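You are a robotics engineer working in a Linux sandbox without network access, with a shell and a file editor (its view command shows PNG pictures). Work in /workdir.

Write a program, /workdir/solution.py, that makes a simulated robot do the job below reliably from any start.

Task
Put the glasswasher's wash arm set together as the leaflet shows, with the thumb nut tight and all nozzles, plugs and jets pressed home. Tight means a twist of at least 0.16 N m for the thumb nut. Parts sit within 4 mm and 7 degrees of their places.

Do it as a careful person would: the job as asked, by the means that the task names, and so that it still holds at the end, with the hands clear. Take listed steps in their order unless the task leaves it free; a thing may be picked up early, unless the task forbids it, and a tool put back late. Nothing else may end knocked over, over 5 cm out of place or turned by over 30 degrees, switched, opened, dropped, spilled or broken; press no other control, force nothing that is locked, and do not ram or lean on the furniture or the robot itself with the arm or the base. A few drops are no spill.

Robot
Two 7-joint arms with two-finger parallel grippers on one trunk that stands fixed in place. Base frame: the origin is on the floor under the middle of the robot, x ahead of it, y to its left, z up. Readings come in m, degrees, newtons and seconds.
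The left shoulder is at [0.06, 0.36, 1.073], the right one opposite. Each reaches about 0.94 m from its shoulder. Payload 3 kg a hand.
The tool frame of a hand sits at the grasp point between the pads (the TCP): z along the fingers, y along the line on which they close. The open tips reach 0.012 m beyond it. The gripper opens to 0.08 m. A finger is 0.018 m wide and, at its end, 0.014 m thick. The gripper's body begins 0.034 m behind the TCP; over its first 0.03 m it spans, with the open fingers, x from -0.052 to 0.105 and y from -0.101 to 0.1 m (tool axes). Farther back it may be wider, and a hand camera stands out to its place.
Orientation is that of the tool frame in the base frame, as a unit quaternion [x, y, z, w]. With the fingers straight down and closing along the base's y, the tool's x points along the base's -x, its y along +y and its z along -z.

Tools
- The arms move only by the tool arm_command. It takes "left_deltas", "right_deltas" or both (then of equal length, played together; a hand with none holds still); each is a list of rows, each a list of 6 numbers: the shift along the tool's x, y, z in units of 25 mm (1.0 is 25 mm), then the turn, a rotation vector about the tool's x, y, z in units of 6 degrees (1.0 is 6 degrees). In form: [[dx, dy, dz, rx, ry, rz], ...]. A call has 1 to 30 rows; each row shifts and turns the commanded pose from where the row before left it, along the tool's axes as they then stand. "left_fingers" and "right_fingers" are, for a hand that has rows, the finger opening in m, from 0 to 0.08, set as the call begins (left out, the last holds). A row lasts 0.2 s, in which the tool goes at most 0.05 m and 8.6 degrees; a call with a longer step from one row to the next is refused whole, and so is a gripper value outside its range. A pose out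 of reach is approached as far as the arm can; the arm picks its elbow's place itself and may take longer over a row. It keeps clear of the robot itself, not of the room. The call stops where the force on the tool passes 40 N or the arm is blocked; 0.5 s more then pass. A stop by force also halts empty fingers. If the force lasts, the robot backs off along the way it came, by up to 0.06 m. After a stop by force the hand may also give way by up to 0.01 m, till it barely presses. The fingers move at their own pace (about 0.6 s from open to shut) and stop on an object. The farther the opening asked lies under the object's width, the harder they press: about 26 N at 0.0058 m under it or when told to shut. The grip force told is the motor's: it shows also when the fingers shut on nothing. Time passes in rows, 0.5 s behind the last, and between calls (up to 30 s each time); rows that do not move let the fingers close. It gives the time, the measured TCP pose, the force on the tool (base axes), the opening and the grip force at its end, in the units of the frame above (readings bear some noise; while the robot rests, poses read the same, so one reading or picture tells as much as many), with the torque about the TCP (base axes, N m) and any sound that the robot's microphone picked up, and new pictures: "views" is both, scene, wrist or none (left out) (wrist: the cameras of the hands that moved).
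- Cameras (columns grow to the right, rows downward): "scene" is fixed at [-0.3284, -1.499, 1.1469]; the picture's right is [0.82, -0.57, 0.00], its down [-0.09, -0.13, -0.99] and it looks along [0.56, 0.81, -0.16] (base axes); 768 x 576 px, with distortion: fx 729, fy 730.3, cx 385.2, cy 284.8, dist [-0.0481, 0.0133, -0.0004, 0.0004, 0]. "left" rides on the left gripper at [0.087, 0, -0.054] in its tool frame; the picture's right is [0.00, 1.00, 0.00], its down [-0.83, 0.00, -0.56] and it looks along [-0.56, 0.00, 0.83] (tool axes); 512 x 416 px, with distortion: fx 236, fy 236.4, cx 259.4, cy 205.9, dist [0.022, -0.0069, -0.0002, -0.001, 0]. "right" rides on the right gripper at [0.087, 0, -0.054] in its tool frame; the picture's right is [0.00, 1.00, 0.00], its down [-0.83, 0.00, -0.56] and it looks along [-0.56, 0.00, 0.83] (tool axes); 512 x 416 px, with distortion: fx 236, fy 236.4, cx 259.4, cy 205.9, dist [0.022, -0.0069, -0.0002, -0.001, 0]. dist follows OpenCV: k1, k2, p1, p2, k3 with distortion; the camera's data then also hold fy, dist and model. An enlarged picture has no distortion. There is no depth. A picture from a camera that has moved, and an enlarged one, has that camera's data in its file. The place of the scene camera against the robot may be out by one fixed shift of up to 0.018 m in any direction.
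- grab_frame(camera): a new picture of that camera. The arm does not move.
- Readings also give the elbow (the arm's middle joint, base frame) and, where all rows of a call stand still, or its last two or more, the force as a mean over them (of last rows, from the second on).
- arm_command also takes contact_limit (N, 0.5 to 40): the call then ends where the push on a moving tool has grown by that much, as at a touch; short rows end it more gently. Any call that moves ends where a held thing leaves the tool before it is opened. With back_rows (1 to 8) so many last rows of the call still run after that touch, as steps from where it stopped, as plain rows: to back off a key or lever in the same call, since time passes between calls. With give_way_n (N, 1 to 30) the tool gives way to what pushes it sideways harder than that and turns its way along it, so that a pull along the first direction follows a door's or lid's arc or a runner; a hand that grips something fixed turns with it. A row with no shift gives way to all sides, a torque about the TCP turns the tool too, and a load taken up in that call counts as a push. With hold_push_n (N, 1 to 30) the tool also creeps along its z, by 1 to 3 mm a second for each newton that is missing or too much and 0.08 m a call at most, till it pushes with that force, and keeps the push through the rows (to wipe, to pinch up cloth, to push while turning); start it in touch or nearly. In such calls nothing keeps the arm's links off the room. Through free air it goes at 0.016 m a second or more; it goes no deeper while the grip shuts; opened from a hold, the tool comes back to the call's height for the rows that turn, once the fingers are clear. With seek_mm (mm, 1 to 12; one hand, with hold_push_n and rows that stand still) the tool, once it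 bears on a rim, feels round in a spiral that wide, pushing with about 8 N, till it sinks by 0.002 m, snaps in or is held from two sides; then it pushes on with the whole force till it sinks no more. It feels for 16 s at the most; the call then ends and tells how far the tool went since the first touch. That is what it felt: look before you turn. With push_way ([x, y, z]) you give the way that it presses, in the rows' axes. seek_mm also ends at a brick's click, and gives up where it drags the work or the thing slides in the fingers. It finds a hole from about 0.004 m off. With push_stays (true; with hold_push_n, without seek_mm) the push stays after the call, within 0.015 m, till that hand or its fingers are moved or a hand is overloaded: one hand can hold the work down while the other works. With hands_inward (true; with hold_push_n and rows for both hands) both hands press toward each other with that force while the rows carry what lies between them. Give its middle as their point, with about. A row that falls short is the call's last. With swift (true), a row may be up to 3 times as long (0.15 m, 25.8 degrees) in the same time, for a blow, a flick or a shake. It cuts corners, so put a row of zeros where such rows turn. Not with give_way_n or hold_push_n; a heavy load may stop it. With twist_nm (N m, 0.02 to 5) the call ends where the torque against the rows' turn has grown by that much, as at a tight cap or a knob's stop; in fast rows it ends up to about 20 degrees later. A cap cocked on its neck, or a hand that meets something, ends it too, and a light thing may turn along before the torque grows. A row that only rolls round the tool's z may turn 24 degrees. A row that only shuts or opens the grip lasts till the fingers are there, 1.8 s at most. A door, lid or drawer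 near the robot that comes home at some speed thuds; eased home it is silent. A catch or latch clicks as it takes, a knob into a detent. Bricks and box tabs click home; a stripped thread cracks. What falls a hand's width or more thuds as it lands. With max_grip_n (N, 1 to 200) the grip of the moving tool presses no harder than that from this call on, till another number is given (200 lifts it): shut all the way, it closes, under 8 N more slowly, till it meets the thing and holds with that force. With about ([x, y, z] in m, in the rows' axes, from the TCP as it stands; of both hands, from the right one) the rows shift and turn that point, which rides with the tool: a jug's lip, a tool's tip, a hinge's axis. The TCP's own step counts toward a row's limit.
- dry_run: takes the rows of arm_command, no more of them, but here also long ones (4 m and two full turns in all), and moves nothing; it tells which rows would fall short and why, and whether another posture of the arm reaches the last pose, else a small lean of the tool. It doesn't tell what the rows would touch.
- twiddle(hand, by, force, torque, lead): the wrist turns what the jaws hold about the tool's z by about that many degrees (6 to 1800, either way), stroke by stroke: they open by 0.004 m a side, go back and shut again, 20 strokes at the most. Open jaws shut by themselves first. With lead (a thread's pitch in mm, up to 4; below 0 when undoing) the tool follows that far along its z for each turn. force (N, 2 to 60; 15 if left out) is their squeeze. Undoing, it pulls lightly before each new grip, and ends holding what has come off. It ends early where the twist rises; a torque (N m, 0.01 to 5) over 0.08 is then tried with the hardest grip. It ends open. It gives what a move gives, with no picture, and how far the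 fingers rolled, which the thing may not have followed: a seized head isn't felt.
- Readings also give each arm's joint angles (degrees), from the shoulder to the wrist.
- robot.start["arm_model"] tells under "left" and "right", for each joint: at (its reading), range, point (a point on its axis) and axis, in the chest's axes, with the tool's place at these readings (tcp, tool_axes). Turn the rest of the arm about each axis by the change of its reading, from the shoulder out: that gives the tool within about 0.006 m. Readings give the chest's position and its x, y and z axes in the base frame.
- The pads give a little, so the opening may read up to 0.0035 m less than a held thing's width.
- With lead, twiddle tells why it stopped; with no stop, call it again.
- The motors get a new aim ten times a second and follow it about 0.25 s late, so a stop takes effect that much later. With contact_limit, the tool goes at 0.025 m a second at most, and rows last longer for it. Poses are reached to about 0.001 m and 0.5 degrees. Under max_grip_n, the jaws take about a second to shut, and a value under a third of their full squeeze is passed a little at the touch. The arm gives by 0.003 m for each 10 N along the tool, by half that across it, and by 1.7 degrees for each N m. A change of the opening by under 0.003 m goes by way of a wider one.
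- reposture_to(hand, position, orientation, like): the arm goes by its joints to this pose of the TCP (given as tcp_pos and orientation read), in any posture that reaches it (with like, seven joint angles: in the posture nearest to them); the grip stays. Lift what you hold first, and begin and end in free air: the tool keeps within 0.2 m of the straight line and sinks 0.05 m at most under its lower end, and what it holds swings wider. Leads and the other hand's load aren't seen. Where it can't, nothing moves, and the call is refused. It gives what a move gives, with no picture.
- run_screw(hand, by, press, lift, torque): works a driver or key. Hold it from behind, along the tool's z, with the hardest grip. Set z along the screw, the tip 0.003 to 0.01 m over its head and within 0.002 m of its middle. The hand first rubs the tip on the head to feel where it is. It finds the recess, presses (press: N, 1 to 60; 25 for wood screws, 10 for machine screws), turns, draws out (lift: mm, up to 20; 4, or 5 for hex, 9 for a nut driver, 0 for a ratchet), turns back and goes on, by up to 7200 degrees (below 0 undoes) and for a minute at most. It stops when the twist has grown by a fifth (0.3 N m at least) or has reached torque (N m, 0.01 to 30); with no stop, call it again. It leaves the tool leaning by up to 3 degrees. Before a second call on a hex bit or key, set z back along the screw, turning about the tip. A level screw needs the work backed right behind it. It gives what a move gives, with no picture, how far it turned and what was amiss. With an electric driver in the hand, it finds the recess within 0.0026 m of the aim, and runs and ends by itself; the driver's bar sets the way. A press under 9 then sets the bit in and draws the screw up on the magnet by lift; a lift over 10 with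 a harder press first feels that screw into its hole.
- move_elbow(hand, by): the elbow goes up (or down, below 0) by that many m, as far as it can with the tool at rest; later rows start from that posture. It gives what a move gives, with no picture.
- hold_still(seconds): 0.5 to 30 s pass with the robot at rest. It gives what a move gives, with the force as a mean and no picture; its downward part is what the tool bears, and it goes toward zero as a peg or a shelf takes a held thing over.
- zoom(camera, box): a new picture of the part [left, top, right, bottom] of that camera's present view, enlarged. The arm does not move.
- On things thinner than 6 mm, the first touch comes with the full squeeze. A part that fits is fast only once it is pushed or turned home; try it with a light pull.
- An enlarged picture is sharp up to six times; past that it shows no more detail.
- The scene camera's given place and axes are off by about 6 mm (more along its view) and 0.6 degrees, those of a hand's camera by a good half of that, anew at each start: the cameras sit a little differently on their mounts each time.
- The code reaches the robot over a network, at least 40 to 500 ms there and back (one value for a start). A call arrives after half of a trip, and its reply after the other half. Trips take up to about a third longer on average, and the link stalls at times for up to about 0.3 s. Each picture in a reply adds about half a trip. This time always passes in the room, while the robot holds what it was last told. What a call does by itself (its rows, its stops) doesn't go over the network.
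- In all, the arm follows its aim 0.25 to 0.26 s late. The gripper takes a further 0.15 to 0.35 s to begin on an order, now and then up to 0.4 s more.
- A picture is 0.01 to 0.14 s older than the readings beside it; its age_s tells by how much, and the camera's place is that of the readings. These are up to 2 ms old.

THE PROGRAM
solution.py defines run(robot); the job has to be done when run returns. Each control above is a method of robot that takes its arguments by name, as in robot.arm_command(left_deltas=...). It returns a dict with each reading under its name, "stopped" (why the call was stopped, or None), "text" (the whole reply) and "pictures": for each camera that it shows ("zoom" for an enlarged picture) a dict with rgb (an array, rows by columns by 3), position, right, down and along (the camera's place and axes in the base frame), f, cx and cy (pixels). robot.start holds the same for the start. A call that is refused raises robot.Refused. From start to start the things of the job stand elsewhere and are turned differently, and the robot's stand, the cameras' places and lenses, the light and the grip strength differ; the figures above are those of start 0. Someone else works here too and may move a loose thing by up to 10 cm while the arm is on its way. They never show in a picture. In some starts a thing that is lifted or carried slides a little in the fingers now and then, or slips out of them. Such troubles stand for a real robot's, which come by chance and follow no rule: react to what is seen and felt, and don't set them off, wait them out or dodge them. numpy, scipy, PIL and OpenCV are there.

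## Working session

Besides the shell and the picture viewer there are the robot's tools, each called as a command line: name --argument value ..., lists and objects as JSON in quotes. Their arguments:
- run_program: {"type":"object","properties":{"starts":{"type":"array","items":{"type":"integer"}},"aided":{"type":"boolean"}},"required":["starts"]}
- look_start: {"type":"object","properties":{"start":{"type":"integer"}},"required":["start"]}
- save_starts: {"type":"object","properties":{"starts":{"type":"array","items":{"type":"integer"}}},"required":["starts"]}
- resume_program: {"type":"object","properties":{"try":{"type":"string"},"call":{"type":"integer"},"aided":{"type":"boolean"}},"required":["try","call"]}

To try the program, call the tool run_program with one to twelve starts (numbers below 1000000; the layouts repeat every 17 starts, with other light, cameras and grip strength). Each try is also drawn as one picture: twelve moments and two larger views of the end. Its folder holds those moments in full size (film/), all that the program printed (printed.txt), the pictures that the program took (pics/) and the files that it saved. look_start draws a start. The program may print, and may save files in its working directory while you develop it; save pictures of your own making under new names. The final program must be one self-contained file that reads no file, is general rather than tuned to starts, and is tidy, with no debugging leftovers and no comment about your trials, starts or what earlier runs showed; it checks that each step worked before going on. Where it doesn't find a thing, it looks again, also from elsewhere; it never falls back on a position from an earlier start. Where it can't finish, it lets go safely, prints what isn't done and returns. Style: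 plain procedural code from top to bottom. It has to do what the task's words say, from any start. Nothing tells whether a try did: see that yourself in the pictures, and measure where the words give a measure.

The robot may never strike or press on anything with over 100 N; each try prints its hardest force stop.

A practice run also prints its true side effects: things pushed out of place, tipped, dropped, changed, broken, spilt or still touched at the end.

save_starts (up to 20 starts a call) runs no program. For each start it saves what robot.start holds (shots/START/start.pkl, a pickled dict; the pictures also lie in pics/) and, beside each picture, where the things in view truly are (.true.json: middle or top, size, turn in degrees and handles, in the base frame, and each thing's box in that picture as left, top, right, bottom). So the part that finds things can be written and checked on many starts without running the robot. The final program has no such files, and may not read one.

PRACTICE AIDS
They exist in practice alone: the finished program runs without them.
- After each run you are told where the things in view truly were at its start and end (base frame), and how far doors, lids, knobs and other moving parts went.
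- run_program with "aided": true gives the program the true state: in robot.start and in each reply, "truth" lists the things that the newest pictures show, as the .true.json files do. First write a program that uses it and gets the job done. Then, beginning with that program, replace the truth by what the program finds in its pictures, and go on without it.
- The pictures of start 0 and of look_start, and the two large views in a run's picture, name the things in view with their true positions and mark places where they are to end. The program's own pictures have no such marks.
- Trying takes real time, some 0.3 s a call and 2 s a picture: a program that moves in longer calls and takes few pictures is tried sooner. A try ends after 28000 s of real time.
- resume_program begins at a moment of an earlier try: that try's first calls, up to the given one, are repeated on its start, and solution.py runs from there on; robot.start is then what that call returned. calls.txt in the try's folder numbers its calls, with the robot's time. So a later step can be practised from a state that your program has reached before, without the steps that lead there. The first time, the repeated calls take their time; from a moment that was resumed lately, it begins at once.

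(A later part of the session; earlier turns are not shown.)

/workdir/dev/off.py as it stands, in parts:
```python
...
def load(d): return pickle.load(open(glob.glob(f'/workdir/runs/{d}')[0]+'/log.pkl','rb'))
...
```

```bash
cd /workdir; cat > dev/a12b.py <<'E'
import pickle,glob,numpy as np
np.set_printoptions(precision=1,suppress=True,linewidth=200)
for f in sorted(glob.glob('/workdir/runs/012_start*/res.pkl'))[:4]:
    r=pickle.load(open(f,'rb'))
    print(f)
    for k,ax in enumerate('xyz'):
      print(ax,'e0',np.array([x[1][k] for x in r['out']]))
      print(ax,'e1',np.array([x[2][k] for x in r['out']]))
      print(ax,'e2',np.array([x[3][k] for x in r['out']]))
E
python3 dev/a12b.py; sed -n 1,30p runs/012_start0/log.txt | cut -c1-220
```

```text
/workdir/runs/012_start0/res.pkl
x e0 [ 0.2 -1.6  1.8 -0.8 -0.1 -0.2 -2.3  0.4 -0.3 -1.2  0.1  0.3 -0.7 -2.3  0.5  0.4 -0.6 -0.7  0.8 -1.5  0.   1.4  0.5 -0.1 -0.2]
x e1 [-0.8 -0.2  0.2  0.6 -1.2  0.2  0.5 -0.  -0.3  0.3  0.6  0.4 -0.6  0.1 -0.2  0.   0.6  0.1 -0.1 -1.1  0.   0.3 -0.4 -0.1 -0.7]
x e2 [-0.8 -0.7 -0.9 -0.6 -0.1 -0.1 -0.1 -0.  -0.4 -0.2 -1.  -0.4 -0.2  0.2  0.1  0.1  0.1 -0.1 -0.1  0.2  0.1 -0.2 -0.4  0.1  1.3]
y e0 [ 0.3  2.   0.1 -1.   0.1 -0.4 -0.1  0.2  0.8  1.1  1.4  1.6  1.1  0.3  0.6  2.6  1.2 -0.   0.4  0.2 -1.  -0.2 -2.4 -0.1  0.3]
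y e1 [ 0.6 -0.6 -0.9 -0.1  0.4  0.4  0.7  0.8 -1.1  0.3  0.5 -0.1 -0.9  0.2  1.3  1.  -0.2  0.7  0.5 -0.1 -0.9 -0.6 -0.6  0.4 -0.3]
y e2 [ 0.3 -0.2 -0.3  0.6  0.9  1.   0.3  0.4  0.2  0.6  0.6  0.6 -0.7  0.2  0.8  1.1  0.3  0.4 -1.1 -1.3 -1.  -1.4 -0.4 -0.5  0.2]
z e0 [ 1.   0.4  0.2  1.4 -0.8  1.7  1.3  1.   2.2  3.   1.1  3.2  3.3  3.7  3.   2.6  2.6  3.3  3.9  3.9  4.7  4.1  4.8  5.3  5.2]
z e1 [0.5 1.1 1.5 1.9 1.6 2.1 1.8 2.4 2.6 1.4 2.6 3.3 3.2 4.2 3.4 3.8 5.  4.3 5.3 4.1 3.6 5.1 6.  5.4 6. ]
z e2 [ 0.4  0.7  1.   1.7  1.6  1.6  2.   2.5  2.9  1.9  3.   2.4  3.6  3.7  3.1  3.4  3.6  3.8  4.7  4.5  4.5  4.4  5.7  5.9 -0.9]
/workdir/runs/012_start1/res.pkl
x e0 [-1.8 -0.7  0.2 -0.5 -1.   0.2 -0.2  0.5 -0.2 -0.4 -0.5  1.1  0.5 -0.4  0.1 -1.1 -1.2  1.1  1.4 -0.4  0.2 -0.8 -0.2 -0.6 -0.3]
x e1 [-0.4 -0.6 -0.4 -0.7 -0.6  0.2  0.2 -0.4  0.1 -0.6 -0.3 -0.1  0.2 -0.3 -1.   0.2  0.5  0.8  0.4 -0.5 -0.7 -0.9 -0.   0.2 -0.1]
x e2 [-0.5 -0.6 -0.4  0.4  0.1 -0.1  0.5 -0.1  1.2 -0.3  0.1 -0.2  0.2 -0.1 -0.1  0.   0.5  0.6 -0.7 -0.6 -0.8 -0.8 -0.7 -0.3 -0.5]
y e0 [-0.3 -0.2 -0.2 -1.  -1.1 -0.4  1.4  0.6  0.8 -0.4  1.2 -0.6 -0.4 -0.8 -0.5 -0.9 -0.1 -1.1 -1.3  0.9 -0.1  0.1 -0.5 -1.2  0.7]
y e1 [-0.7 -0.4  0.2  0.4 -0.6 -0.5 -0.4  0.  -0.8  0.3 -0.1 -1.1 -0.1 -0.4 -0.3 -0.8 -0.6 -0.7 -0.   0.2 -0.7 -0.4 -0.5 -0.5  0.6]
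y e2 [-0.9 -0.5 -0.  -0.2 -0.4  0.1 -0.8 -1.   0.2  0.  -0.7 -1.2 -1.2 -0.4 -0.2 -0.7 -0.5 -0.5  0.3 -0.9 -0.7 -0.4 -0.5  0.8  0.7]
z e0 [ 0.9 -0.  -1.2  0.3  0.6  0.6 -2.7 -1.5 -1.9 -2.3 -1.  -1.7 -3.  -1.3 -1.5 -3.  -4.  -1.2 -1.1 -3.1 -2.1 -3.3 -3.2 -2.6 -2.8]
z e1 [-0.2  0.3  0.   0.3  0.6 -0.8 -0.5 -1.1 -1.2 -1.3 -1.  -1.2 -1.2 -1.  -1.  -2.3 -1.3 -2.2 -1.5 -2.8 -2.8 -2.5 -2.7 -2.7 -2.5]
z e2 [-0.5  0.   0.3 -0.5 -1.4 -1.6 -0.2 -0.6 -1.3 -1.1 -1.1 -1.4 -1.6 -1.2 -2.8 -1.2 -1.7 -2.9 -2.4 -2.3 -3.7 -3.4 -2.6 -3.1 -2.4]
/workdir/runs/012_start2/res.pkl
x e0 [ 1.1  1.1  0.3 -1.3  0.8 -0.2 -1.9 -0.9 -0.4 -0.2  0.8 -1.3 -0.3 -0.6  0.1  1.1 -1.2  0.6 -0.6 -0.6  0.6  0.7 -0.7 -1.3  0.4]
x e1 [ 0.2 -0.1  0.1  0.7  0.9 -0.5 -0.4  0.6 -0.2  0.3  0.1  0.4  0.4 -0.2  0.2 -0.   0.   0.6  0.7 -0.8  0.2  0.1  0.3  0.1  1. ]
x e2 [ 0.3 -0.3  0.  -0.4  0.3 -0.1 -0.4 -0.2 -0.1 -0.4 -0.  -0.3 -0.3  1.   0.8  0.2  0.1  0.   0.1  0.2  0.5 -0.1  0.1  0.8  1.1]
y e0 [-1.  -0.4 -0.2 -0.6  0.5 -0.2  0.5 -0.2  0.6 -0.2 -1.3 -0.3 -0.3 -0.6 -0.2 -0.5  0.1 -0.6 -0.1 -0.2 -0.8  0.5 -0.5  0.1  0.8]
y e1 [ 0.4 -0.8 -0.6  0.   0.  -0.2 -0.   0.7 -0.6 -0.7 -0.7 -0.4 -0.1 -0.3 -0.3 -0.  -0.4  0.1  0.8 -0.6 -0.1 -0.3  0.2 -1.   0.9]
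y e2 [ 0.  -0.3 -0.7  0.6  0.7 -0.2 -0.   0.1 -0.7  0.1 -0.6 -1.3 -0.7 -0.1  0.6 -0.1 -0.3 -0.6 -0.4 -0.6  0.  -0.4  0.  -0.1 -0.4]
z e0 [ 0.8 -1.5  0.1  1.2  1.1  2.1  1.5  2.   2.7  0.9  2.5  2.2  3.8  1.   2.1  1.6  2.5  4.4  3.2  5.1  4.   4.7  4.8  4.   4.3]
z e1 [0.4 0.5 1.  1.1 0.9 1.4 2.1 1.7 2.9 1.8 2.6 3.  2.9 3.4 2.7 3.2 3.9 4.  3.9 3.9 4.7 4.1 4.7 5.2 5. ]
z e2 [-0.2  1.2  1.4  1.3  1.3  1.2  1.9  2.3  2.9  2.2  2.9  3.8  2.5  3.2  2.9  3.3  4.4  4.   4.5  3.2  4.5  5.2  4.9  4.6  5.7]
/workdir/runs/012_start3/res.pkl
x e0 [ 0.3 -0.8  0.5 -0.1 -0.4 -1.  -0.2  0.1 -0.3  0.3  0.9  0.  -0.2 -0.4  0.5 -0.2 -0.1 -0.9  0.4 -0.2 -0.4 -1.2 -0.9 -0.3  0.6]
x e1 [-0.  -0.2 -0.  -0.2 -0.6 -0.8 -0.6 -0.3 -0.2  0.3 -0.2 -0.1  0.4 -0.  -0.1  0.1  0.2 -0.4 -0.3 -1.8 -0.3 -0.9 -0.2 -0.1  0.5]
x e2 [-0.  -0.4 -0.  -0.5 -0.6  0.2 -0.4 -0.7  0.1  0.3 -0.1 -0.1  0.3  0.2 -0.2  0.3 -0.1  0.  -0.1 -0.8 -0.7 -0.4 -0.3  0.3  0.9]
y e0 [-0.8  1.1  0.7  0.5  0.2  0.4 -0.6 -1.5 -0.5 -0.2  0.1 -0.4 -0.6 -1.7  0.5  1.2 -0.1 -0.4  0.   0.6 -0.2 -0.  -0.6 -0.7  0.3]
y e1 [-0.2  0.6 -0.4 -0.5 -0.3 -0.3 -1.  -0.4 -0.1 -0.8 -0.8 -1.1 -1.2  0.1  0.5  0.6 -0.1 -0.2  0.  -0.  -0.   0.2 -0.9  0.9  0.2]
y e2 [-0.2 -0.5 -0.4  0.2 -0.2 -0.5 -0.4 -0.4 -0.2 -0.7 -0.7 -0.9 -1.  -0.2  0.4 -0.5  0.1 -0.2  0.2 -0.1  0.1 -0.4 -0.8 -0.3 -0. ]
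z e0 [-0.1 -1.1 -0.9 -0.3 -0.5 -1.4 -0.2 -1.3 -0.6 -2.3 -2.4 -2.5 -2.9 -2.2 -2.6 -3.  -3.3 -2.9 -3.9 -4.4 -4.3 -4.4 -4.8 -4.5 -5.2]
z e1 [ 0.2 -0.3 -0.7 -0.2 -0.7 -0.4 -1.3 -1.7 -1.1 -1.2 -1.7 -2.2 -2.2 -2.5 -2.6 -2.8 -2.9 -3.7 -3.5 -3.2 -3.1 -4.4 -4.  -4.1 -5.1]
z e2 [-0.5 -0.5 -0.7 -0.7 -1.2 -0.7 -1.4 -1.1 -1.4 -1.6 -1.7 -2.6 -2.1 -3.1 -2.7 -2.6 -3.6 -3.9 -2.9 -3.  -4.  -4.2 -4.7 -4.5 -4.6]
#1 t=4.9  n=13 | l p[329.1, 471.1, 1098.7] F[-0.5, 0.4, -0.3] T[0.02, 0.01, -0.02] w80.0 g0.0 q[9, -56, -26, 156, -22, 78, -1] 
#2 t=7.0  n=6 | r p[329.8, -470.5, 1099.9] F[0.4, 0.5, 0.1] T[-0.02, 0.0, -0.02] w80.1 g0.1 q[-8, -51, -12, 157, -9, 74, -13] 
#3 t=11.1  n=16 | l p[580.3, -67.7, 980.1] F[0.2, 0.9, 0.6] T[-0.04, 0.0, 0.0] w80.0 g0.1 q[46, 27, -7, 94, 4, 59, -10] 
#4 t=12.8  n=1 | l p[569.6, -51.8, 951.0] F[-0.6, 0.1, -0.1] T[0.0, -0.01, 0.02] w80.0 g0.0 q[45, 26, -7, 101, 4, 53, -10] 
#5 t=15.1  n=7 | l p[568.6, -51.5, 930.5] F[-0.2, -0.1, -0.4] T[0.01, 0.04, 0.01] w80.0 g0.0 q[45, 27, -7, 102, 4, 51, -10] 
#6 t=17.0  n=5 contact_limit=3 | l p[568.6, -51.8, 926.4] F[1.2, -0.8, 0.5] T[-0.01, 0.03, -0.01] w80.0 g0.0 q[45, 28, -7, 102, 4, 50, -10] 
#7 t=18.7  n=1 | l p[585.3, -53.8, 950.4] F[-1.1, -0.3, -0.1] T[-0.02, -0.04, -0.04] w80.0 g0.1 q[44, 28, -7, 98, 4, 55, -11] 
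#8 t=22.8  n=16 | l p[586.7, -56.4, 931.1] F[-0.2, 0.0, 0.0] T[0.02, 0.02, 0.02] w80.0 g0.1 q[44, 30, -6, 98, 4, 53, -11] 
#9 t=24.7  n=5 contact_limit=3 | l p[586.2, -56.0, 926.7] F[0.6, -0.1, -0.5] T[-0.04, 0.01, 0.02] w80.0 g0.1 q[44, 30, -6, 98, 4, 52, -11] 
#10 t=25.8  n=1 | l p[564.9, -66.1, 950.2] F[0.7, 1.4, -0.4] T[-0.06, 0.03, 0.04] w80.0 g0.1 q[46, 27, -6, 100, 3, 54, -9] 
#11 t=29.9  n=16 | l p[563.3, -67.1, 931.5] F[0.7, -0.8, -0.4] T[-0.03, 0.02, 0.02] w80.0 g0.1 q[45, 28, -6, 101, 3, 51, -9] 
#12 t=31.8  n=5 contact_limit=3 | l p[562.2, -66.5, 927.0] F[-0.2, -0.1, 0.2] T[0.02, 0.0, 0.0] w80.0 g0.1 q[45, 28, -6, 101, 3, 51, -9] 
#13 t=32.9  n=1 | l p[573.5, -63.2, 951.4] F[0.7, 0.6, -0.3] T[-0.01, 0.01, -0.02] w80.0 g0.0 q[44, 27, -6, 99, 3, 54, -9] 
#14 t=34.2  n=2 | l p[573.7, -63.3, 943.3] F[1.7, -0.3, 0.1] T[0.02, -0.01, 0.0] w80.0 g0.0 q[44, 28, -6, 99, 3, 53, -9] 
#15 t=35.5  n=2 | l p[574.4, -62.4, 939.3] F[0.1, 0.8, 0.6] T[0.01, 0.01, 0.0] w80.0 g0.1 q[44, 28, -5, 99, 3, 53, -9] 
#16 t=36.8  n=2 | l p[574.2, -62.5, 935.2] F[-0.1, 0.0, 0.5] T[0.01, 0.02, 0.01] w80.0 g0.0 q[44, 29, -5, 99, 4, 53, -10] 
#17 t=38.1  n=2 | l p[574.9, -62.3, 931.9] F[-0.1, 0.1, 0.9] T[0.0, 0.03, 0.0] w80.0 g0.1 q[44, 29, -5, 99, 3, 52, -9] 
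#18 t=40.0  n=5 contact_limit=3 | l p[573.7, -61.6, 927.7] F[-0.2, 0.6, 0.2] T[0.0, 0.01, -0.04] w80.0 g0.1 q[44, 29, -5, 100, 3, 51, -9] 
#19 t=41.0  n=1 | l p[570.7, -80.9, 949.2] F[0.7, -0.2, -0.1] T[-0.02, 0.04, 0.01] w80.0 g0.1 q[45, 29, -5, 96, 3, 55, -7] 
#20 t=42.5  n=3 | l p[569.6, -80.6, 931.6] F[0.1, -0.1, 0.0] T[0.0, -0.03, -0.05] w80.0 g0.0 q[45, 30, -5, 97, 3, 53, -8] 
#21 t=44.5  n=5 contact_limit=3 | l p[570.7, -80.1, 927.6] F[-0.3, -0.7, 0.0] T[0.0, 0.02, 0.01] w80.0 g0.0 q[46, 31, -7, 97, 4, 52, -8] 
#22 t=45.5  n=1 | l p[563.5, -81.7, 951.7] F[-0.8, -0.9, -0.8] T[0.01, 0.03, -0.04] w80.0 g0.1 q[47, 28, -6, 97, 4, 55, -8] 
#23 t=47.9  n=7 | l p[563.9, -80.9, 932.1] F[0.6, -0.2, 0.8] T[-0.02, -0.01, 0.0] w80.0 g0.2 q[47, 30, -6, 98, 4, 53, -8] 
#24 t=49.8  n=5 contact_limit=3 | l p[563.6, -80.3, 927.6] F[0.3, 0.6, -0.6] T[0.01, 0.01, 0.03] w80.0 g0.0 q[46, 30, -6, 98, 4, 52, -8] 
#25 t=51.5  n=1 | l p[585.6, -71.4, 951.3] F[-0.3, -0.8, 0.0] T[0.06, -0.05, 0.0] w80.0 g0.1 q[45, 30, -6, 94, 4, 56, -10] 
#26 t=55.6  n=16 | l p[588.4, -70.6, 931.8] F[-0.4, 0.1, 0.5] T[0.0, 0.01, 0.0] w80.0 g0.1 q[44, 32, -6, 95, 4, 54, -10] 
#27 t=57.5  n=5 contact_limit=3 | l p[587.8, -71.0, 928.0] F[-0.6, 0.5, 0.6] T[0.01, -0.01, 0.0] w80.0 g0.1 q[44, 32, -6, 95, 4, 54, -10] 
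#28 t=58.6  n=1 | l p[589.3, -81.6, 951.0] F[0.7, 1.5, -1.0] T[0.01, 0.01, 0.01] w80.0 g0.0 q[45, 32, -6, 92, 4, 57, -9] 
#29 t=62.7  n=16 | l p[588.9, -81.0, 932.4] F[0.2, 0.5, 0.5] T[-0.01, 0.02, 0.02] w80.0 g0.0 q[44, 33, -6, 93, 3, 55, -9] 
#30 t=64.6  n=5 contact_limit=3 | l p[588.9, -81.4, 928.5] F[-0.2, 0.0, 0.2] T[-0.02, 0.01, 0.0] w80.0 g0.0 q[44, 33, -5, 93, 3, 54, -9] 
```

```bash
cd /workdir; cat src/40_fit.py src/50_room.py
```

```text
# ---------------------------------------------------------------- fitting a shape to the edges in pictures

FAINT = 0.005


def inside(shape, points, skin=0.0):
    """Which of these points, given in the shape's own frame, lie deeper than skin in its material."""
    x, y, z = np.moveaxis(points, -1, 0)
    result = np.zeros(x.shape, bool)
    if len(shape["profile"]):
        radii, heights = shape["profile"].T
        result |= np.hypot(x, y) < np.interp(z, heights, radii, left=0, right=0) - skin
    for low, high in shape["boxes"]:
        result |= ((points > low + skin) & (points < high - skin)).all(axis=-1)
    for along, radius, floor in shape["holes"]:
        result &= (np.hypot(x - along, y) > radius + skin) | (z < floor)
    return result


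def outline(shape, eye, spacing):
    """Points and directions along a shape's edges as seen from the eye, in the shape's own frame."""
    lines = list(shape["lines"])
    for (r0, z0), (r1, z1) in zip(shape["profile"], shape["profile"][1:]):
        if z1 - z0 > 1.5 * MM:
            cosine = (r0 + (eye[2] - z0) * (r1 - r0) / (z1 - z0)) / max(np.hypot(*eye[:2]), 1e-6)
            for side in (-1, 1) if abs(cosine) < 1 else ():
                way = level(bearing(eye) + side * np.degrees(np.arccos(cosine)))
                lines.append((r0 * way + z0 * UP, r1 * way + z1 * UP))
    points, ways = [], []
    for a, b in lines:
        count = int(np.clip(np.linalg.norm(b - a) / spacing, 2, 60))
        points.append(a + (np.arange(count)[:, None] + 0.5) / count * (b - a))
        ways.append(np.tile(unit(b - a), (count, 1)))
    for along, radius, z in shape["rims"]:
        count = int(np.clip(2 * np.pi * radius / spacing, 12, 120))
        angles = np.arange(count) * 2 * np.pi / count
        cos, sin = np.cos(angles), np.sin(angles)
        points.append(np.column_stack([along + radius * cos, radius * sin, np.full(count, z)]))
        ways.append(np.column_stack([-sin, cos, np.zeros(count)]))
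    return np.vstack(points), np.vstack(ways)


def visible_edges(shape, place, view, blockers=()):
    """The points of a shape's edges that a view shows (base frame), with their normals in the picture."""
    eye = apply(inverse(place), view["camera"][:3, 3])
    points, ways = outline(shape, eye, 6 * np.linalg.norm(eye) / view["f"])
    ranges = np.linalg.norm(eye - points, axis=1, keepdims=True)
    steps = np.concatenate([[0.4, 0.8, 1.4, 2, 3], np.arange(4.5, 120, 3)])[:, None, None] * MM
    sight = points + (eye - points) * np.minimum(steps / ranges, 1)
    shown = ~inside(shape, sight, 0.05 * MM).any(axis=0)
    for other, other_place in blockers:
        shown &= ~inside(other, apply(inverse(other_place) @ place, sight)).any(axis=0)
    sight = eye + (points - eye) * np.minimum(np.arange(0.06, 0.17, 0.002)[:, None, None], ranges - 0.4 * MM) / ranges
    for other, other_place in view["in front"]:
        if other is not shape:
            shown &= ~inside(other, apply(inverse(other_place) @ place, sight)).any(axis=0)
    pixels = project(view, apply(place, points))
    shown &= ((pixels > 3) & (pixels < np.array(view["rgb"].shape[1::-1]) - 4)).all(axis=1)
    along = project(view, apply(place, points + 0.1 * MM * ways)) - pixels
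    normals = along[:, ::-1] * [1, -1] / np.maximum(np.linalg.norm(along, axis=1, keepdims=True), 1e-9)
    return apply(place, points[shown]), normals[shown]


def sample(image, pixels):
    """Bilinear samples at an array (rows, columns, 2) of pixels."""
    return cv2.remap(image, pixels.astype(np.float32), None, cv2.INTER_LINEAR).reshape(*pixels.shape[:2], -1)


def smooth(view):
    if "smooth" not in view:
        view["smooth"] = cv2.GaussianBlur(view["rgb"].astype(np.float32), (0, 0), 0.9)
    return view["smooth"]


def edge_field(image):
    """The thin edges of an image as vectors at twice their angle, of a length up to one."""
    gx, gy = (cv2.Sobel(image, cv2.CV_32F, *order, scale=1 / 8) for order in ((1, 0), (0, 1)))
    cos, sin = (gx * gx - gy * gy).mean(axis=-1), 2 * (gx * gy).mean(axis=-1)
    power = np.hypot(cos, sin) + 1e-9
    angle = np.arctan2(sin, cos) / 2
    grid = np.dstack(np.meshgrid(np.arange(image.shape[1]), np.arange(image.shape[0])))
    step = np.dstack([np.cos(angle), np.sin(angle)])
    ridge = (power >= sample(power, grid + step)[..., 0]) & (power > sample(power, grid - step)[..., 0])
    faint = (FAINT * (image.mean(axis=-1) + 40)) ** 2
    return np.dstack([cos, sin]) * (ridge * power / (power ** 2 + faint ** 2))[..., None]


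def blurred_edges(view, blur):
    if "edges" not in view:
        view["edges"] = edge_field(view.get("tinted", smooth(view)))
    return cv2.GaussianBlur(view["edges"], (0, 0), blur) * np.float32(2.5 * blur)


def pixel_rates(view, points, pivot, axes):
    """How the points' pixels move with shifts along the axes (m) and turns about them (degrees)."""
    motions = [np.broadcast_to(axis, points.shape) for axis in axes.T]
    motions += [np.cross(axis, points - pivot) * np.pi / 180 for axis in axes.T]
    here = project(view, points)
    return np.stack([(project(view, points + 1e-5 * m) - here) / 1e-5 for m in motions], axis=-1)


def nudged(place, change, axes):
    rotation = Rotation.from_rotvec(axes @ change[3:], degrees=True).as_matrix()
    return pose(place[:3, 3] + axes @ change[:3], rotation @ place[:3, :3])


def search(shape, place, views, spread, axes, blockers):
    """The best of many random poses within the spread, narrowed down over a few rounds."""
    parts = []
    for view in views:
        points, normals = visible_edges(shape, place, view, blockers)
        if len(points):
            every = len(points) // 150 + 1
            points, (nx, ny) = points[::every], normals[::every].T
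            rates = pixel_rates(view, points, place[:3, 3], axes) * spread
            parts.append((view, project(view, points), rates, np.column_stack([nx * nx - ny * ny, 2 * nx * ny])))
    if not parts:
        return place
    sway = np.mean([np.sqrt((rates ** 2).mean(axis=(0, 1))) for _, _, rates, _ in parts], axis=0)
    random = np.random.default_rng(0)
    changes = random.uniform(-1, 1, (2000, 6))
    blur = 1.5
    while np.prod(np.maximum(sway / blur, 1)) > 600:
        blur *= 1.2
    while True:
        scores = 0
        for view, pixels, rates, doubled in parts:
            moved = pixels + np.einsum("pij,nj->npi", rates, changes)
            scores = scores + (sample(blurred_edges(view, blur), moved) * doubled).sum(axis=(1, 2))
        best = changes[np.argsort(-scores)[:25]]
        if blur <= 1.5:
            return nudged(place, best[0] * spread, axes)
        jitter = random.normal(size=(30, 25, 6)) * np.minimum(0.6 * blur / np.maximum(sway, 1e-9), 0.3)
        changes = np.clip(np.vstack([best, (best + jitter).reshape(-1, 6)]), -1, 1)
        blur /= 1.6


def edges_near(view, pixels, normals, reach):
    """Offsets (pixels) and strengths (0 to 1) of the edges that cross each point's normal."""
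    steps = np.arange(-reach - 2, reach + 3)
    across = pixels[:, None] + steps[None, :, None] * normals[:, None]
    along = (normals[:, ::-1] * [1, -1])[:, None]
    profile = sum(sample(smooth(view), across + shift * along) for shift in (-2, 0, 2)) / 3
    slope = np.sqrt(((profile[:, 2:] - profile[:, :-2]) ** 2).mean(axis=-1)) / 2
    before, here, after = slope[:, :-2], slope[:, 1:-1], slope[:, 2:]
    peak = (here > before) & (here >= after)
    offsets = steps[2:-2] + np.where(peak, (after - before) / np.maximum(4 * here - 2 * before - 2 * after, 1e-6), 0)
    faint = FAINT * (profile[:, 2:-2].mean(axis=-1) + 40)
    return offsets, peak * here ** 4 / (here ** 4 + faint ** 4) * (here / slope.max(axis=1, keepdims=True).clip(1e-6)) ** 0.5


def refine(shape, place, views, spread, axes, blockers, anchor):
    """Draws the shape's edges onto the nearest edges in the views. Also gives the share that found one."""
    support = 0.0
    for width in (3.0, 2.0, 1.4, 1.0):
        found = []
        for view in views:
            points, normals = visible_edges(shape, place, view, blockers)
            if len(points):
                rates = np.einsum("pi,pij->pj", normals, pixel_rates(view, points, place[:3, 3], axes))
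                found.append((rates * spread, *edges_near(view, project(view, points), normals, int(3 * width) + 1)))
        if sum(len(part[0]) for part in found) < 12:
            return place, 0.0
        rates, offsets, strengths = (np.concatenate(part) for part in zip(*found))
        drift = np.concatenate([axes.T @ (place[:3, 3] - anchor[:3, 3]),
                                axes.T @ rotation_vector(place[:3, :3] @ anchor[:3, :3].T)]) / spread
        change = np.zeros(6)
        for _ in range(6):
            match = strengths * np.exp(-0.5 * ((offsets - (rates @ change)[:, None]) / width) ** 2)
            shares = match / (match.sum(axis=1, keepdims=True) + 0.1) / (3 * width) ** 2
            change = np.linalg.solve(rates.T * shares.sum(axis=1) @ rates + 4 * np.eye(6),
                                     rates.T @ (shares * offsets).sum(axis=1) - 4 * drift)
        place = nudged(place, change * spread, axes)
        support = (strengths * (np.abs(offsets - (rates @ change)[:, None]) < 1.5)).max(axis=1).mean()
    return place, float(support)


def fit(shape, place, views, shift, tilt, axes=np.eye(3), blockers=()):
    """The pose near place at which the shape best fits the views, and how well it does (0 to 1).

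    shift (mm) and tilt (degrees) say how far it may be off along and about each of the axes.
    """
    spread = np.maximum(np.concatenate([np.broadcast_to(shift, 3) * MM, np.broadcast_to(tilt, 3)]), 1e-6)
    rough = search(shape, place, views, spread, axes, blockers)
    return refine(shape, rough, views, spread, axes, blockers, place)


# ---------------------------------------------------------------- keeping clear of things

# The palm, the box on its back, the camera's strut, the camera, the flange and the wrist (tool frame).
HAND_BODY = np.array([[(-20, -101, -105), (20, 101, -34)], [(-52, -18, -80), (-20, 18, -43)],
                      [(20, -8, -100), (75, 8, -60)], [(72, -15, -82), (105, 15, -46)],
                      [(-52, -98, -150), (52, 98, -100)], [(-66, -66, -280), (66, 66, -150)]]) * MM
TRAY_HALF = np.array([165, 135]) * MM
TRAY_FLOOR = 4 * MM
TRAY_RIM = 11 * MM
TRAY = make_shape(lines=[*[((-150, y, 11), (150, y, 11)) for y in (-135, 135)],
                         *[((x, -120, 11), (x, 120, 11)) for x in (-165, 165)]])


def box_skin(low, high, spacing=5 * MM):
    """Points on the faces of a box."""
    counts = np.ceil((np.subtract(high, low)) / spacing).astype(int) + 1
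    grid = np.stack(np.meshgrid(*map(np.linspace, low, high, counts)), axis=-1).reshape(-1, 3)
    return grid[(np.isclose(grid, low) | np.isclose(grid, high)).any(axis=1)]


def circle(radius, z, spacing=4 * MM):
    angles = np.linspace(0, 2 * np.pi, int(2 * np.pi * radius / spacing) + 4, endpoint=False)
    return np.column_stack([radius * np.cos(angles), radius * np.sin(angles), np.full(len(angles), z)])


def skin(kind):
    """Points on the surface of a part, in its own frame."""
    shape = SHAPES[kind]
    if "skin" not in shape:
        points = [box_skin(low, high, 6 * MM) for low, high in shape["boxes"]]
        for a, b in zip(shape["profile"], shape["profile"][1:]):
            points += [circle(*ring) for ring in np.linspace(b, a, int(np.linalg.norm(b - a) / (7 * MM)) + 1, False)]
        shape["skin"] = np.vstack(points + [circle(*ring) for ring in shape["profile"][:1]])
    return shape["skin"]


def bounds(kind):
    return np.array([skin(kind).min(axis=0), skin(kind).max(axis=0)])


def width_of(kind):
    return 2 * bounds(kind)[1, 1]


def section_of(kind):
    """An arm's width and height, without its saddle."""
    return SHAPES[kind]["boxes"][0, 1, 1:] * [2, 1]


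def stem_of(kind):
    return SHAPES[kind]["profile"][2, 1]


def middle_of(thing):
    return apply(thing["place"], bounds(thing["kind"]).mean(axis=0))


def furnish(trays):
    """Notes the trays, with their rims, ribs and sockets, and the leaflet that stands behind them."""
    table = np.mean([tray[2, 3] for tray in trays.values()])
    trays = {side: pose([*tray[:2, 3], table], tray[:3, :3]) for side, tray in trays.items()}
    across = trays["left"][:3, 3] - trays["right"][:3, 3]
    station = pose(trays["right"][:3, 3] + across / 2, turn(UP, bearing(across) - 90))
    rim = box_skin((*-TRAY_HALF, 0), (*TRAY_HALF, 4 * MM), 4 * MM)
    rim = rim[(np.abs(rim[:, :2]) > TRAY_HALF - 6 * MM).any(axis=1) & (rim[:, 2] > 0)] + [0, 0, 8 * MM]
    ribs = [box_skin(np.array([x - 4, near, 12]) * MM, np.array([x + 4, far, 12]) * MM)
            for x in (-85, 85) for near, far in ((-8, 31), (59, 109))]
    sockets = [circle((11 if abs(x + y) == 180 else 8.5) * MM, 16 * MM) + np.array([x, y, 0]) * MM
               for x in (-105, -35, 35, 105) for y in (-75, 0, 75)]
    sheet = box_skin((0, -0.213, 0), (0, 0.213, 0.305), 0.012) @ turn([0, 1, 0], 30).T
    foot = box_skin((0, -0.213, 6 * MM), (0.19, 0.213, 6 * MM), 0.012)
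    bench.update(station=station, trays=trays, table=table)
    bench["leaflet"] = apply(station, np.vstack([sheet, foot]) + [TRAY_HALF[0], 0, 0])
    bench["fixed"] = np.vstack([apply(trays["left"], np.vstack([rim, *ribs])),
                                apply(trays["right"], np.vstack([rim, *sockets])), bench["leaflet"]])


def floor_at(points):
    """The height of the table, the tray or the hub's foot under these points."""
    height = np.zeros(np.shape(points)[:-1])
    for tray in bench["trays"].values():
        height[(np.abs(apply(inverse(tray), points)[..., :2]) < TRAY_HALF).all(axis=-1)] = TRAY_FLOOR
    for hub in things_of("hub"):
        height[np.linalg.norm(apply(inverse(hub["place"]), points)[..., :2], axis=-1) < 73 * MM] = 12 * MM
    return bench["table"] + height


def things_of(kind):
    return [thing for thing in bench["things"] if thing["kind"] == kind]


def put_at(thing, place):
    """Notes a thing's new place. What is mounted on it goes along."""
    change = place @ inverse(thing["place"])
    thing["place"] = place
    for other in bench["things"]:
        if other.get("on") is thing:
            put_at(other, change @ other["place"])


def loose(kind):
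    return [thing for thing in things_of(kind) if not thing.get("on") and not thing.get("held")]


def mounted(kind):
    return [thing for thing in things_of(kind) if thing.get("on")]


def load_of(hand):
    return next((thing for thing in bench["things"] if thing.get("held") == hand), None)


def standing(but=None):
    """All things that are not in a hand."""
    return [thing for thing in bench["things"] if thing is not but and not thing.get("held")]


def forget(thing):
    bench["things"] = [other for other in bench["things"] if other is not thing]


def lose(thing):
    """Gives up a thing that is not where it should be, so that the next survey looks for it."""
    forget(thing)
    raise Trouble(f"the {thing['kind']} is not where it was")


def check_hold(hand):
    """Gives up a load that is no longer between the fingers."""
    thing = load_of(hand)
    if thing and opening(hand) < 0.6 * thing["grip"]:
        forget(thing)
        raise Trouble(f"the {thing['kind']} has slipped out of the fingers")


def obstacles(but=None):
    """Points on everything that stands on the table."""
    return np.vstack([bench["fixed"]] + [apply(thing["place"], skin(thing["kind"])) for thing in standing(but)])


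def gap(boxes, place, points, enough=0.03):
    """The least distance from the points to boxes that stand at this place, or enough if it is more."""
    local = apply(inverse(place), points)
    near = ((local > boxes[:, 0].min(axis=0) - enough) & (local < boxes[:, 1].max(axis=0) + enough)).all(axis=1)
    beyond = np.maximum(boxes[:, 0] - local[near, None], local[near, None] - boxes[:, 1])
    distances = np.linalg.norm(np.maximum(beyond, 0), axis=-1) + np.minimum(beyond.max(axis=-1), 0)
    return distances.min(initial=enough)


def corners_of(boxes):
    return np.vstack([np.where(choice, boxes[:, 1], boxes[:, 0]) for choice in itertools.product((0, 1), repeat=3)])


def floor_gap(tool, boxes):
    corners = apply(tool, corners_of(boxes))
    return (corners[:, 2] - floor_at(corners)).min()


def off_floor(tool, width):
    """This tool pose, raised as far as the hand needs to clear the floor."""
    lowest = min(floor_gap(tool, HAND_BODY) - 2 * MM, floor_gap(tool, finger_blocks(width)[[0, 3]] * MM) - 0.5 * MM)
    return shifted(tool, max(-lowest, 0) * UP)


def clearances(tool, width, points, load=None):
    """How near the hand's body comes to these points or the table, and how near the fingers and their load come."""
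    body = min(floor_gap(tool, HAND_BODY), gap(HAND_BODY, tool, points))
    fingers = gap(finger_blocks(width) * MM, tool, points)
    if load:
        fingers = min(fingers, gap(bounds(load["kind"])[None], tool @ load["in hand"], points))
    return body, fingers


def twist(hand, tool):
    """How far the arm's last joint is from the middle of its range at this pose."""
    return heading(hand, tool) - bearing(tool[:3, 3] - shoulder(hand)) + 45 * SIDE[hand]


def strain(hand, tool):
    """A cost for how awkward this pose is for the arm. It is infinite out of reach."""
    turned, length = abs(twist(hand, tool)) / 150, stretch(hand, tool)
    outward = tool[:2, 2] @ unit((tool[:3, 3] - shoulder(hand))[:2])
    if turned > 1 or length > 0.715 or outward > 0.83:
        return np.inf
    across = -SIDE[hand] * tool[1, 3]
    excess = np.maximum([(length - 0.66) / 0.04, (length - 0.7) / 0.005, (across - 0.1) / 0.1, (outward - 0.65) / 0.15], 0)
    failures = sum(distance(tool, other) < 0.07 and np.trace(tool[:3, :3].T @ other[:3, :3]) > 2.8
                   for other in rig["failed"][hand])
    return 0.5 * turned ** 2 + turned ** 6 + excess @ excess + 5 * failures


def crowding(room, wanted):
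    """A cost for having only this much room. It is infinite where things touch."""
    return np.inf if room < 0.5 * MM else 8 * (max(wanted - room, 0) / wanted) ** 3


def effort(hand, tool, width, points, bound=np.inf, load=None):
    """A cost for coming down to this pose from above. The reckoning ends once it passes the bound."""
    cost = strain(hand, tool)
    for lift, share in ((0, 1), (0.025, 0.2), (0.06, 0.2)):
        if cost >= bound:
            return np.inf
        body, fingers = clearances(shifted(tool, lift * UP), width, points, load)
        cost += share * (crowding(body, 12 * MM) + crowding(fingers, 5 * MM))
    return cost


def easiest(hand, tools, width, points, bound=np.inf):
    """The tool pose of the least effort among these, as (effort, pose)."""
    best = (np.inf, None)
    for tool in sorted(tools, key=lambda tool: strain(hand, tool)):
        best = min(best, (effort(hand, tool, width, points, min(best[0], bound)), tool), key=first)
    return best


def route(hand, goal, width):
    """The shortest way to the goal that keeps clear of everything, as a list of poses."""
    start, points, load = rig["aim"][hand], obstacles(), load_of(hand)
    wanted = min(0.022, *(min(clearances(end, width, points, load)) - 1 * MM for end in (start, goal)))
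    front = bench["station"][0, 3] + 0.03
    ways = []
    for rise, fall, round_front in itertools.product(np.arange(0, 0.25, 0.03), np.arange(0, 0.25, 0.03), (0, 1)):
        way = [shifted(start, rise * UP), shifted(goal, fall * UP), goal]
        if round_front:
            way[1:1] = [shifted(p, [min(front - p[0, 3], 0), 0, 0]) for p in way[:2]]
        ways.append((sum(map(distance, [start] + way, way)) + 0.5 * (rise + fall), way))
    best, most = None, -np.inf
    for _, way in sorted(ways, key=first):
        spare = 0
        for step in path(hand, start, way, 0.025, 10)[1:]:
            near_end = min(distance(step, start), distance(step, goal)) < 0.05
            spare = min(spare, min(clearances(step, width, points, load)) - (wanted if near_end else 0.022),
                        0.717 - stretch(hand, step))
            if spare <= most:
                break
        if spare > most:
            best, most = way, spare
        if most >= 0:
            break
    return [b for a, b in zip([start] + best, best) if not np.allclose(a, b)] or [goal]


def fail_at(hand, tool, reason):
    """Notes a pose as one to be shunned in later plans, and reports the trouble."""
    rig["failed"][hand].append(tool)
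    raise Trouble(reason)


def go(hand, goal, fingers=None):
    """Takes the hand through free air to the goal."""
    stopped = move(hand, *route(hand, goal, max(opening(hand), fingers or 0)), rest=1, fingers=fingers)
    check_hold(hand)
    if stopped:
        fail_at(hand, goal, f"the {hand} hand was stopped on its way ({stopped})")


def park(hand):
    aside = pose([0.33, 0.47 * SIDE[hand], bench["table"] + 0.33], hand_rotation())
    if distance(rig["aim"][hand], aside) > 0.02:
        go(hand, aside)


def travel(hand, goal, fingers=None):
    park(OTHER[hand])
    go(hand, goal, fingers)
```

```bash
cd /workdir; ls runs/012_start0; head -c 2500 runs/012_start0/calls.txt; echo; cat dev/devlog.py
```

```text
calls.txt
film
film.png
log.txt
pics
printed.txt
rec.pkl
res.pkl
solution.py
1 1.3 s hold_still
2 4.9 s arm_command
3 7.0 s arm_command
4 11.1 s arm_command
5 11.5 s grab_frame
6 12.8 s arm_command
7 15.1 s arm_command
8 17.0 s arm_command
9 17.4 s zoom
10 18.7 s arm_command
11 22.8 s arm_command
12 24.7 s arm_command
13 25.8 s arm_command
14 29.9 s arm_command
15 31.8 s arm_command
16 32.9 s arm_command
17 34.2 s arm_command
18 35.5 s arm_command
19 36.8 s arm_command
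20 38.1 s arm_command
21 40.0 s arm_command
22 41.0 s arm_command
23 42.5 s arm_command
24 44.5 s arm_command
25 45.5 s arm_command
26 47.9 s arm_command
27 49.8 s arm_command
28 50.2 s zoom
29 51.5 s arm_command
30 55.6 s arm_command
31 57.5 s arm_command
32 58.6 s arm_command
33 62.7 s arm_command
34 64.6 s arm_command
35 65.7 s arm_command
36 67.0 s arm_command
37 68.3 s arm_command
38 69.6 s arm_command
39 70.9 s arm_command
40 72.8 s arm_command
41 74.0 s arm_command
42 75.5 s arm_command
43 77.4 s arm_command
44 78.5 s arm_command
45 80.8 s arm_command
46 82.7 s arm_command
47 83.1 s zoom
48 84.5 s arm_command
49 88.6 s arm_command
50 90.5 s arm_command
51 91.8 s arm_command
52 95.9 s arm_command
53 97.8 s arm_command
54 99.1 s arm_command
55 100.4 s arm_command
56 101.7 s arm_command
57 103.0 s arm_command
58 104.3 s arm_command
59 106.2 s arm_command
60 107.5 s arm_command
61 109.0 s arm_command
62 110.9 s arm_command
63 112.4 s arm_command
64 114.7 s arm_command
65 116.5 s arm_command
66 117.0 s zoom
67 118.2 s arm_command
68 122.3 s arm_command
69 124.2 s arm_command
70 125.5 s arm_command
71 129.7 s arm_command
72 131.6 s arm_command
73 132.8 s arm_command
74 134.1 s arm_command
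75 135.4 s arm_command
76 136.7 s arm_command
77 138.0 s arm_command
78 139.9 s arm_command
79 141.0 s arm_command
80 142.5 s arm_command
81 144.4 s arm_command
82 145.7 s arm_command
83 147.9 s arm_command
84 149.8 s arm_command
85 150.2 s zoom
86 151.5 s arm_command
87 155.6 s arm_command
88 157.5 s arm_command
89 158.6 s arm_command
90 162.7 s arm_command
91 164.6 s arm_command
92 165.7 s arm_command
93 167.0 s arm_command
94 168.3 s arm_command
95 169.6 s arm_command
96 170.9 s arm_command
97 172.8 s arm_command
98 173.9 s arm_command
99 175.4 s arm_command
100 178.5 s arm_command
101 183.2 s arm_command
102 188.6 s reposture_to
103 194.5 s reposture_to

# ---- dev logging
import pickle as _pk, time as _tm, sys as _sy, traceback as _tb
_LOG=open('log.txt','w'); _REC=open('rec.pkl','wb'); _N=[0]; _V=[0]; _DEPTH=[0]; _TRUTH=[None]
def _fmt(x):
    if isinstance(x,dict) and 'kind' in x: return f"<{x['kind']} {np.round(x['place'][:3,3]*1000,1).tolist()}>"
    if isinstance(x,np.ndarray) and x.shape==(4,4): return f"P{np.round(x[:3,3]*1000,1).tolist()}z{np.round(x[:3,2],3).tolist()}y{bearing(x[:3,0]):.1f}"
    if isinstance(x,np.ndarray): return str(np.round(x,4).tolist()) if x.size<10 else f'arr{x.shape}'
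    if isinstance(x,(float,np.floating)): return str(round(float(x),4))
    if isinstance(x,dict): return f"v{x.get('id','?')}"
    if isinstance(x,(list,tuple)): return '('+', '.join(map(_fmt,x[:6]))+')'
    return str(x)
def dbg(*a): print(' '*_DEPTH[0]+' '.join(map(_fmt,a)),file=_LOG,flush=True)
def _rec(**k): _pk.dump(dict(k,n=_N[0]),_REC); _REC.flush()
_call=call; _CAP=1000; _OVER=[]; _WALL={}; _T0=_tm.time()
class _Stop(Exception): pass
_go=go
def go(hand,goal,fingers=None):
    if angle_between(goal[:3,2],-UP)>38:
        try:
            r=rig['robot'].dry_run(**{hand+'_deltas':rows_of(path(hand,rig['aim'][hand],[goal],.1,20))[:30]})
            dbg('DRY',hand,goal,'outward',goal[:2,2]@unit((goal[:3,3]-shoulder(hand))[:2]),{k:v for k,v in r.items() if k!='pictures'}.items().__repr__()[:600])
        except Exception as e: dbg('DRY refused',e)
    return _go(hand,goal,fingers)
def call(control,**a):
    if _N[0]>_CAP and not _OVER: _OVER.append(1); raise _Stop()
    w0=_tm.time()
    try: r=_call(control,**a)
    except Exception as e:
        dbg('REFUSED',control,e); raise
    _N[0]+=1; _WALL[control]=_WALL.get(control,np.zeros(2))+[1,_tm.time()-w0]
    if r.get('truth'): _TRUTH[0]=r['truth']
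    if control in('zoom','grab_frame'): return r
    extra=[l for l in r['text'].split('\n') if not l.startswith(('left_','right_','chest','time_s','left joints','right joints'))]
    hs=[h for h in HANDS if h+'_deltas' in a or a.get('hand')==h] or HANDS
    o=' '.join(f"{k.replace('left_','').replace('right_','').replace('deltas','n')}={len(v) if k.endswith('deltas') else _fmt(v)}" for k,v in a.items())
    s=f"#{_N[0]} t={r.get('time_s')} {control.replace('arm_command','')} {o} "
    if control!='dry_run':
      for h in hs: s+=f"| {h[0]} p{np.round(np.array(r[h+'_tcp_pos'])*1000,1).tolist()} F{r[h+'_ft_force']} T{r[h+'_torque']} w{r[h+'_grip_width']*1000:.1f} g{r[h+'_finger_force']} q{[round(x) for x in r[h+'_joint angles']]}"
    dbg(s, r.get('stopped') or '', *extra)
    return r
def _keep_view(v):
    if 'id' not in v:
        _V[0]+=1; v['id']=_V[0]
        meta={k:x for k,x in v.items() if k not in('rgb','smooth','edges','hsv','in front')}
        meta['opening']=opening(v['hand']); meta['load']=[(next(k for k in SHAPES if SHAPES[k] is b),q) for b,q in v['in front'][1:]]
        _rec(what='view',view=meta,truth=_TRUTH[0],jpg=cv2.imencode('.jpg',np.clip(v['rgb'],0,255).astype('u1'),[1,96,cv2.IMWRITE_JPEG_SAMPLING_FACTOR,cv2.IMWRITE_JPEG_SAMPLING_FACTOR_444])[1])
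    return v
def _wrap_view(f):
    def g(*a,**k): return _keep_view(f(*a,**k))
    return g
look=_wrap_view(look); look_over=_wrap_view(look_over); look_wide=_wrap_view(look_wide)
_fit=fit
def fit(shape,place,views,shift,tilt,axes=np.eye(3),blockers=()):
    p,s=_fit(shape,place,views,shift,tilt,axes,blockers)
    kind=next((k for k in SHAPES if SHAPES[k] is shape),'other'); who=_sy._getframe(1).f_code.co_name
    if who.startswith('<'): who=_sy._getframe(2).f_code.co_name
    ids=[v.get('id') for v in views]
    _rec(what='fit',kind=kind,who=who,start=place,place=p,support=s,ids=ids,shift=shift,tilt=tilt,axes=axes,blockers=[(next((k for k in SHAPES if SHAPES[k] is b),None),q) for b,q in blockers])
    if not _QUIET[0]:
        t=''
        if _TRUTH[0] and kind!='other':
            m=middle_of(dict(kind=kind,place=p)); c=[x for x in _TRUTH[0] if _NAMES.get(x['name'])==kind and 'centre' in x]
            if c:
                e=min((m-x['centre'] for x in c),key=np.linalg.norm)*1000
                t=f"err{np.round(e,1).tolist()}" if np.linalg.norm(e)<30 else 'err?'
        dbg(f"fit {who} {kind} v{ids} s={s:.2f} d{np.round((p-place)[:3,3]*1000,1).tolist()} r{np.round(rotation_vector(p[:3,:3]@place[:3,:3].T),1).tolist()} {t}")
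    return p,s
_NAMES={'spindle hub':'hub','intake strainer':'strainer','bearing ring':'ring','wash arm':'wash arm','rinse arm':'rinse arm','thumb nut':'nut','wash nozzle':'nozzle','flushing plug':'plug','rinse jet':'jet'}
_QUIET=[0]
def _state(tag): _rec(what='state',tag=tag,bench={k:v for k,v in bench.items() if k not in('fixed','leaflet')},rig={k:v for k,v in rig.items() if k not in('robot','reading','lens')},reading={k:v for k,v in rig['reading'].items() if k!='pictures'})
def _trace(name,quiet=False,state=False):
    f=globals()[name]
    def g(*a,**k):
        if state: _state(name)
        if not quiet: dbg('>',name,*a)
        _DEPTH[0]+=1; _QUIET[0]+=quiet; t=_tm.process_time()
        try: r=f(*a,**k)
        except Trouble as e:
            if not hasattr(e,'seen'): e.seen=1; dbg('!! TROUBLE',name,e)
            raise
        finally: _DEPTH[0]-=1; _QUIET[0]-=quiet
        if r is not None or quiet: dbg('<',name,r if name not in('views_from_above',) else '',f'{_tm.process_time()-t:.1f}s')
        if name=='recognise':
            for th in bench['things']: dbg('  ',th,th['place'][:3,2],'on' if th.get('on') else '')
        return r
    globals()[name]=g
for _n in 'calibrate survey feel_table feel_height measure_hub examine inspect_side take put_down withdraw spin_arms slide_on start_nut tighten_nut insert press_home peg_over_hole press_in peg_height height_over_seat add_part topple'.split():
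    if _n in globals(): _trace(_n,state=_n in('put_down','insert','take','press_home','examine','slide_on','height_over_seat','peg_height','measure_hub','start_nut','topple','spin_arms'))
for _n in 'recognise best_spin best_resting_place'.split(): _trace(_n,quiet=True,state=True)
_run=run
def run(robot):
    try: _run(robot)
    except _Stop: print('dev cap reached')
    except BaseException:
        dbg(_tb.format_exc()); raise
    finally:
        _state('end'); dbg('calls',_N[0],'views',_V[0],'cpu',_tm.process_time(),'wall',_tm.time()-_T0,'rss',__import__('resource').getrusage(0).ru_maxrss//1000,str({k:np.round(v).tolist() for k,v in _WALL.items()}))
```

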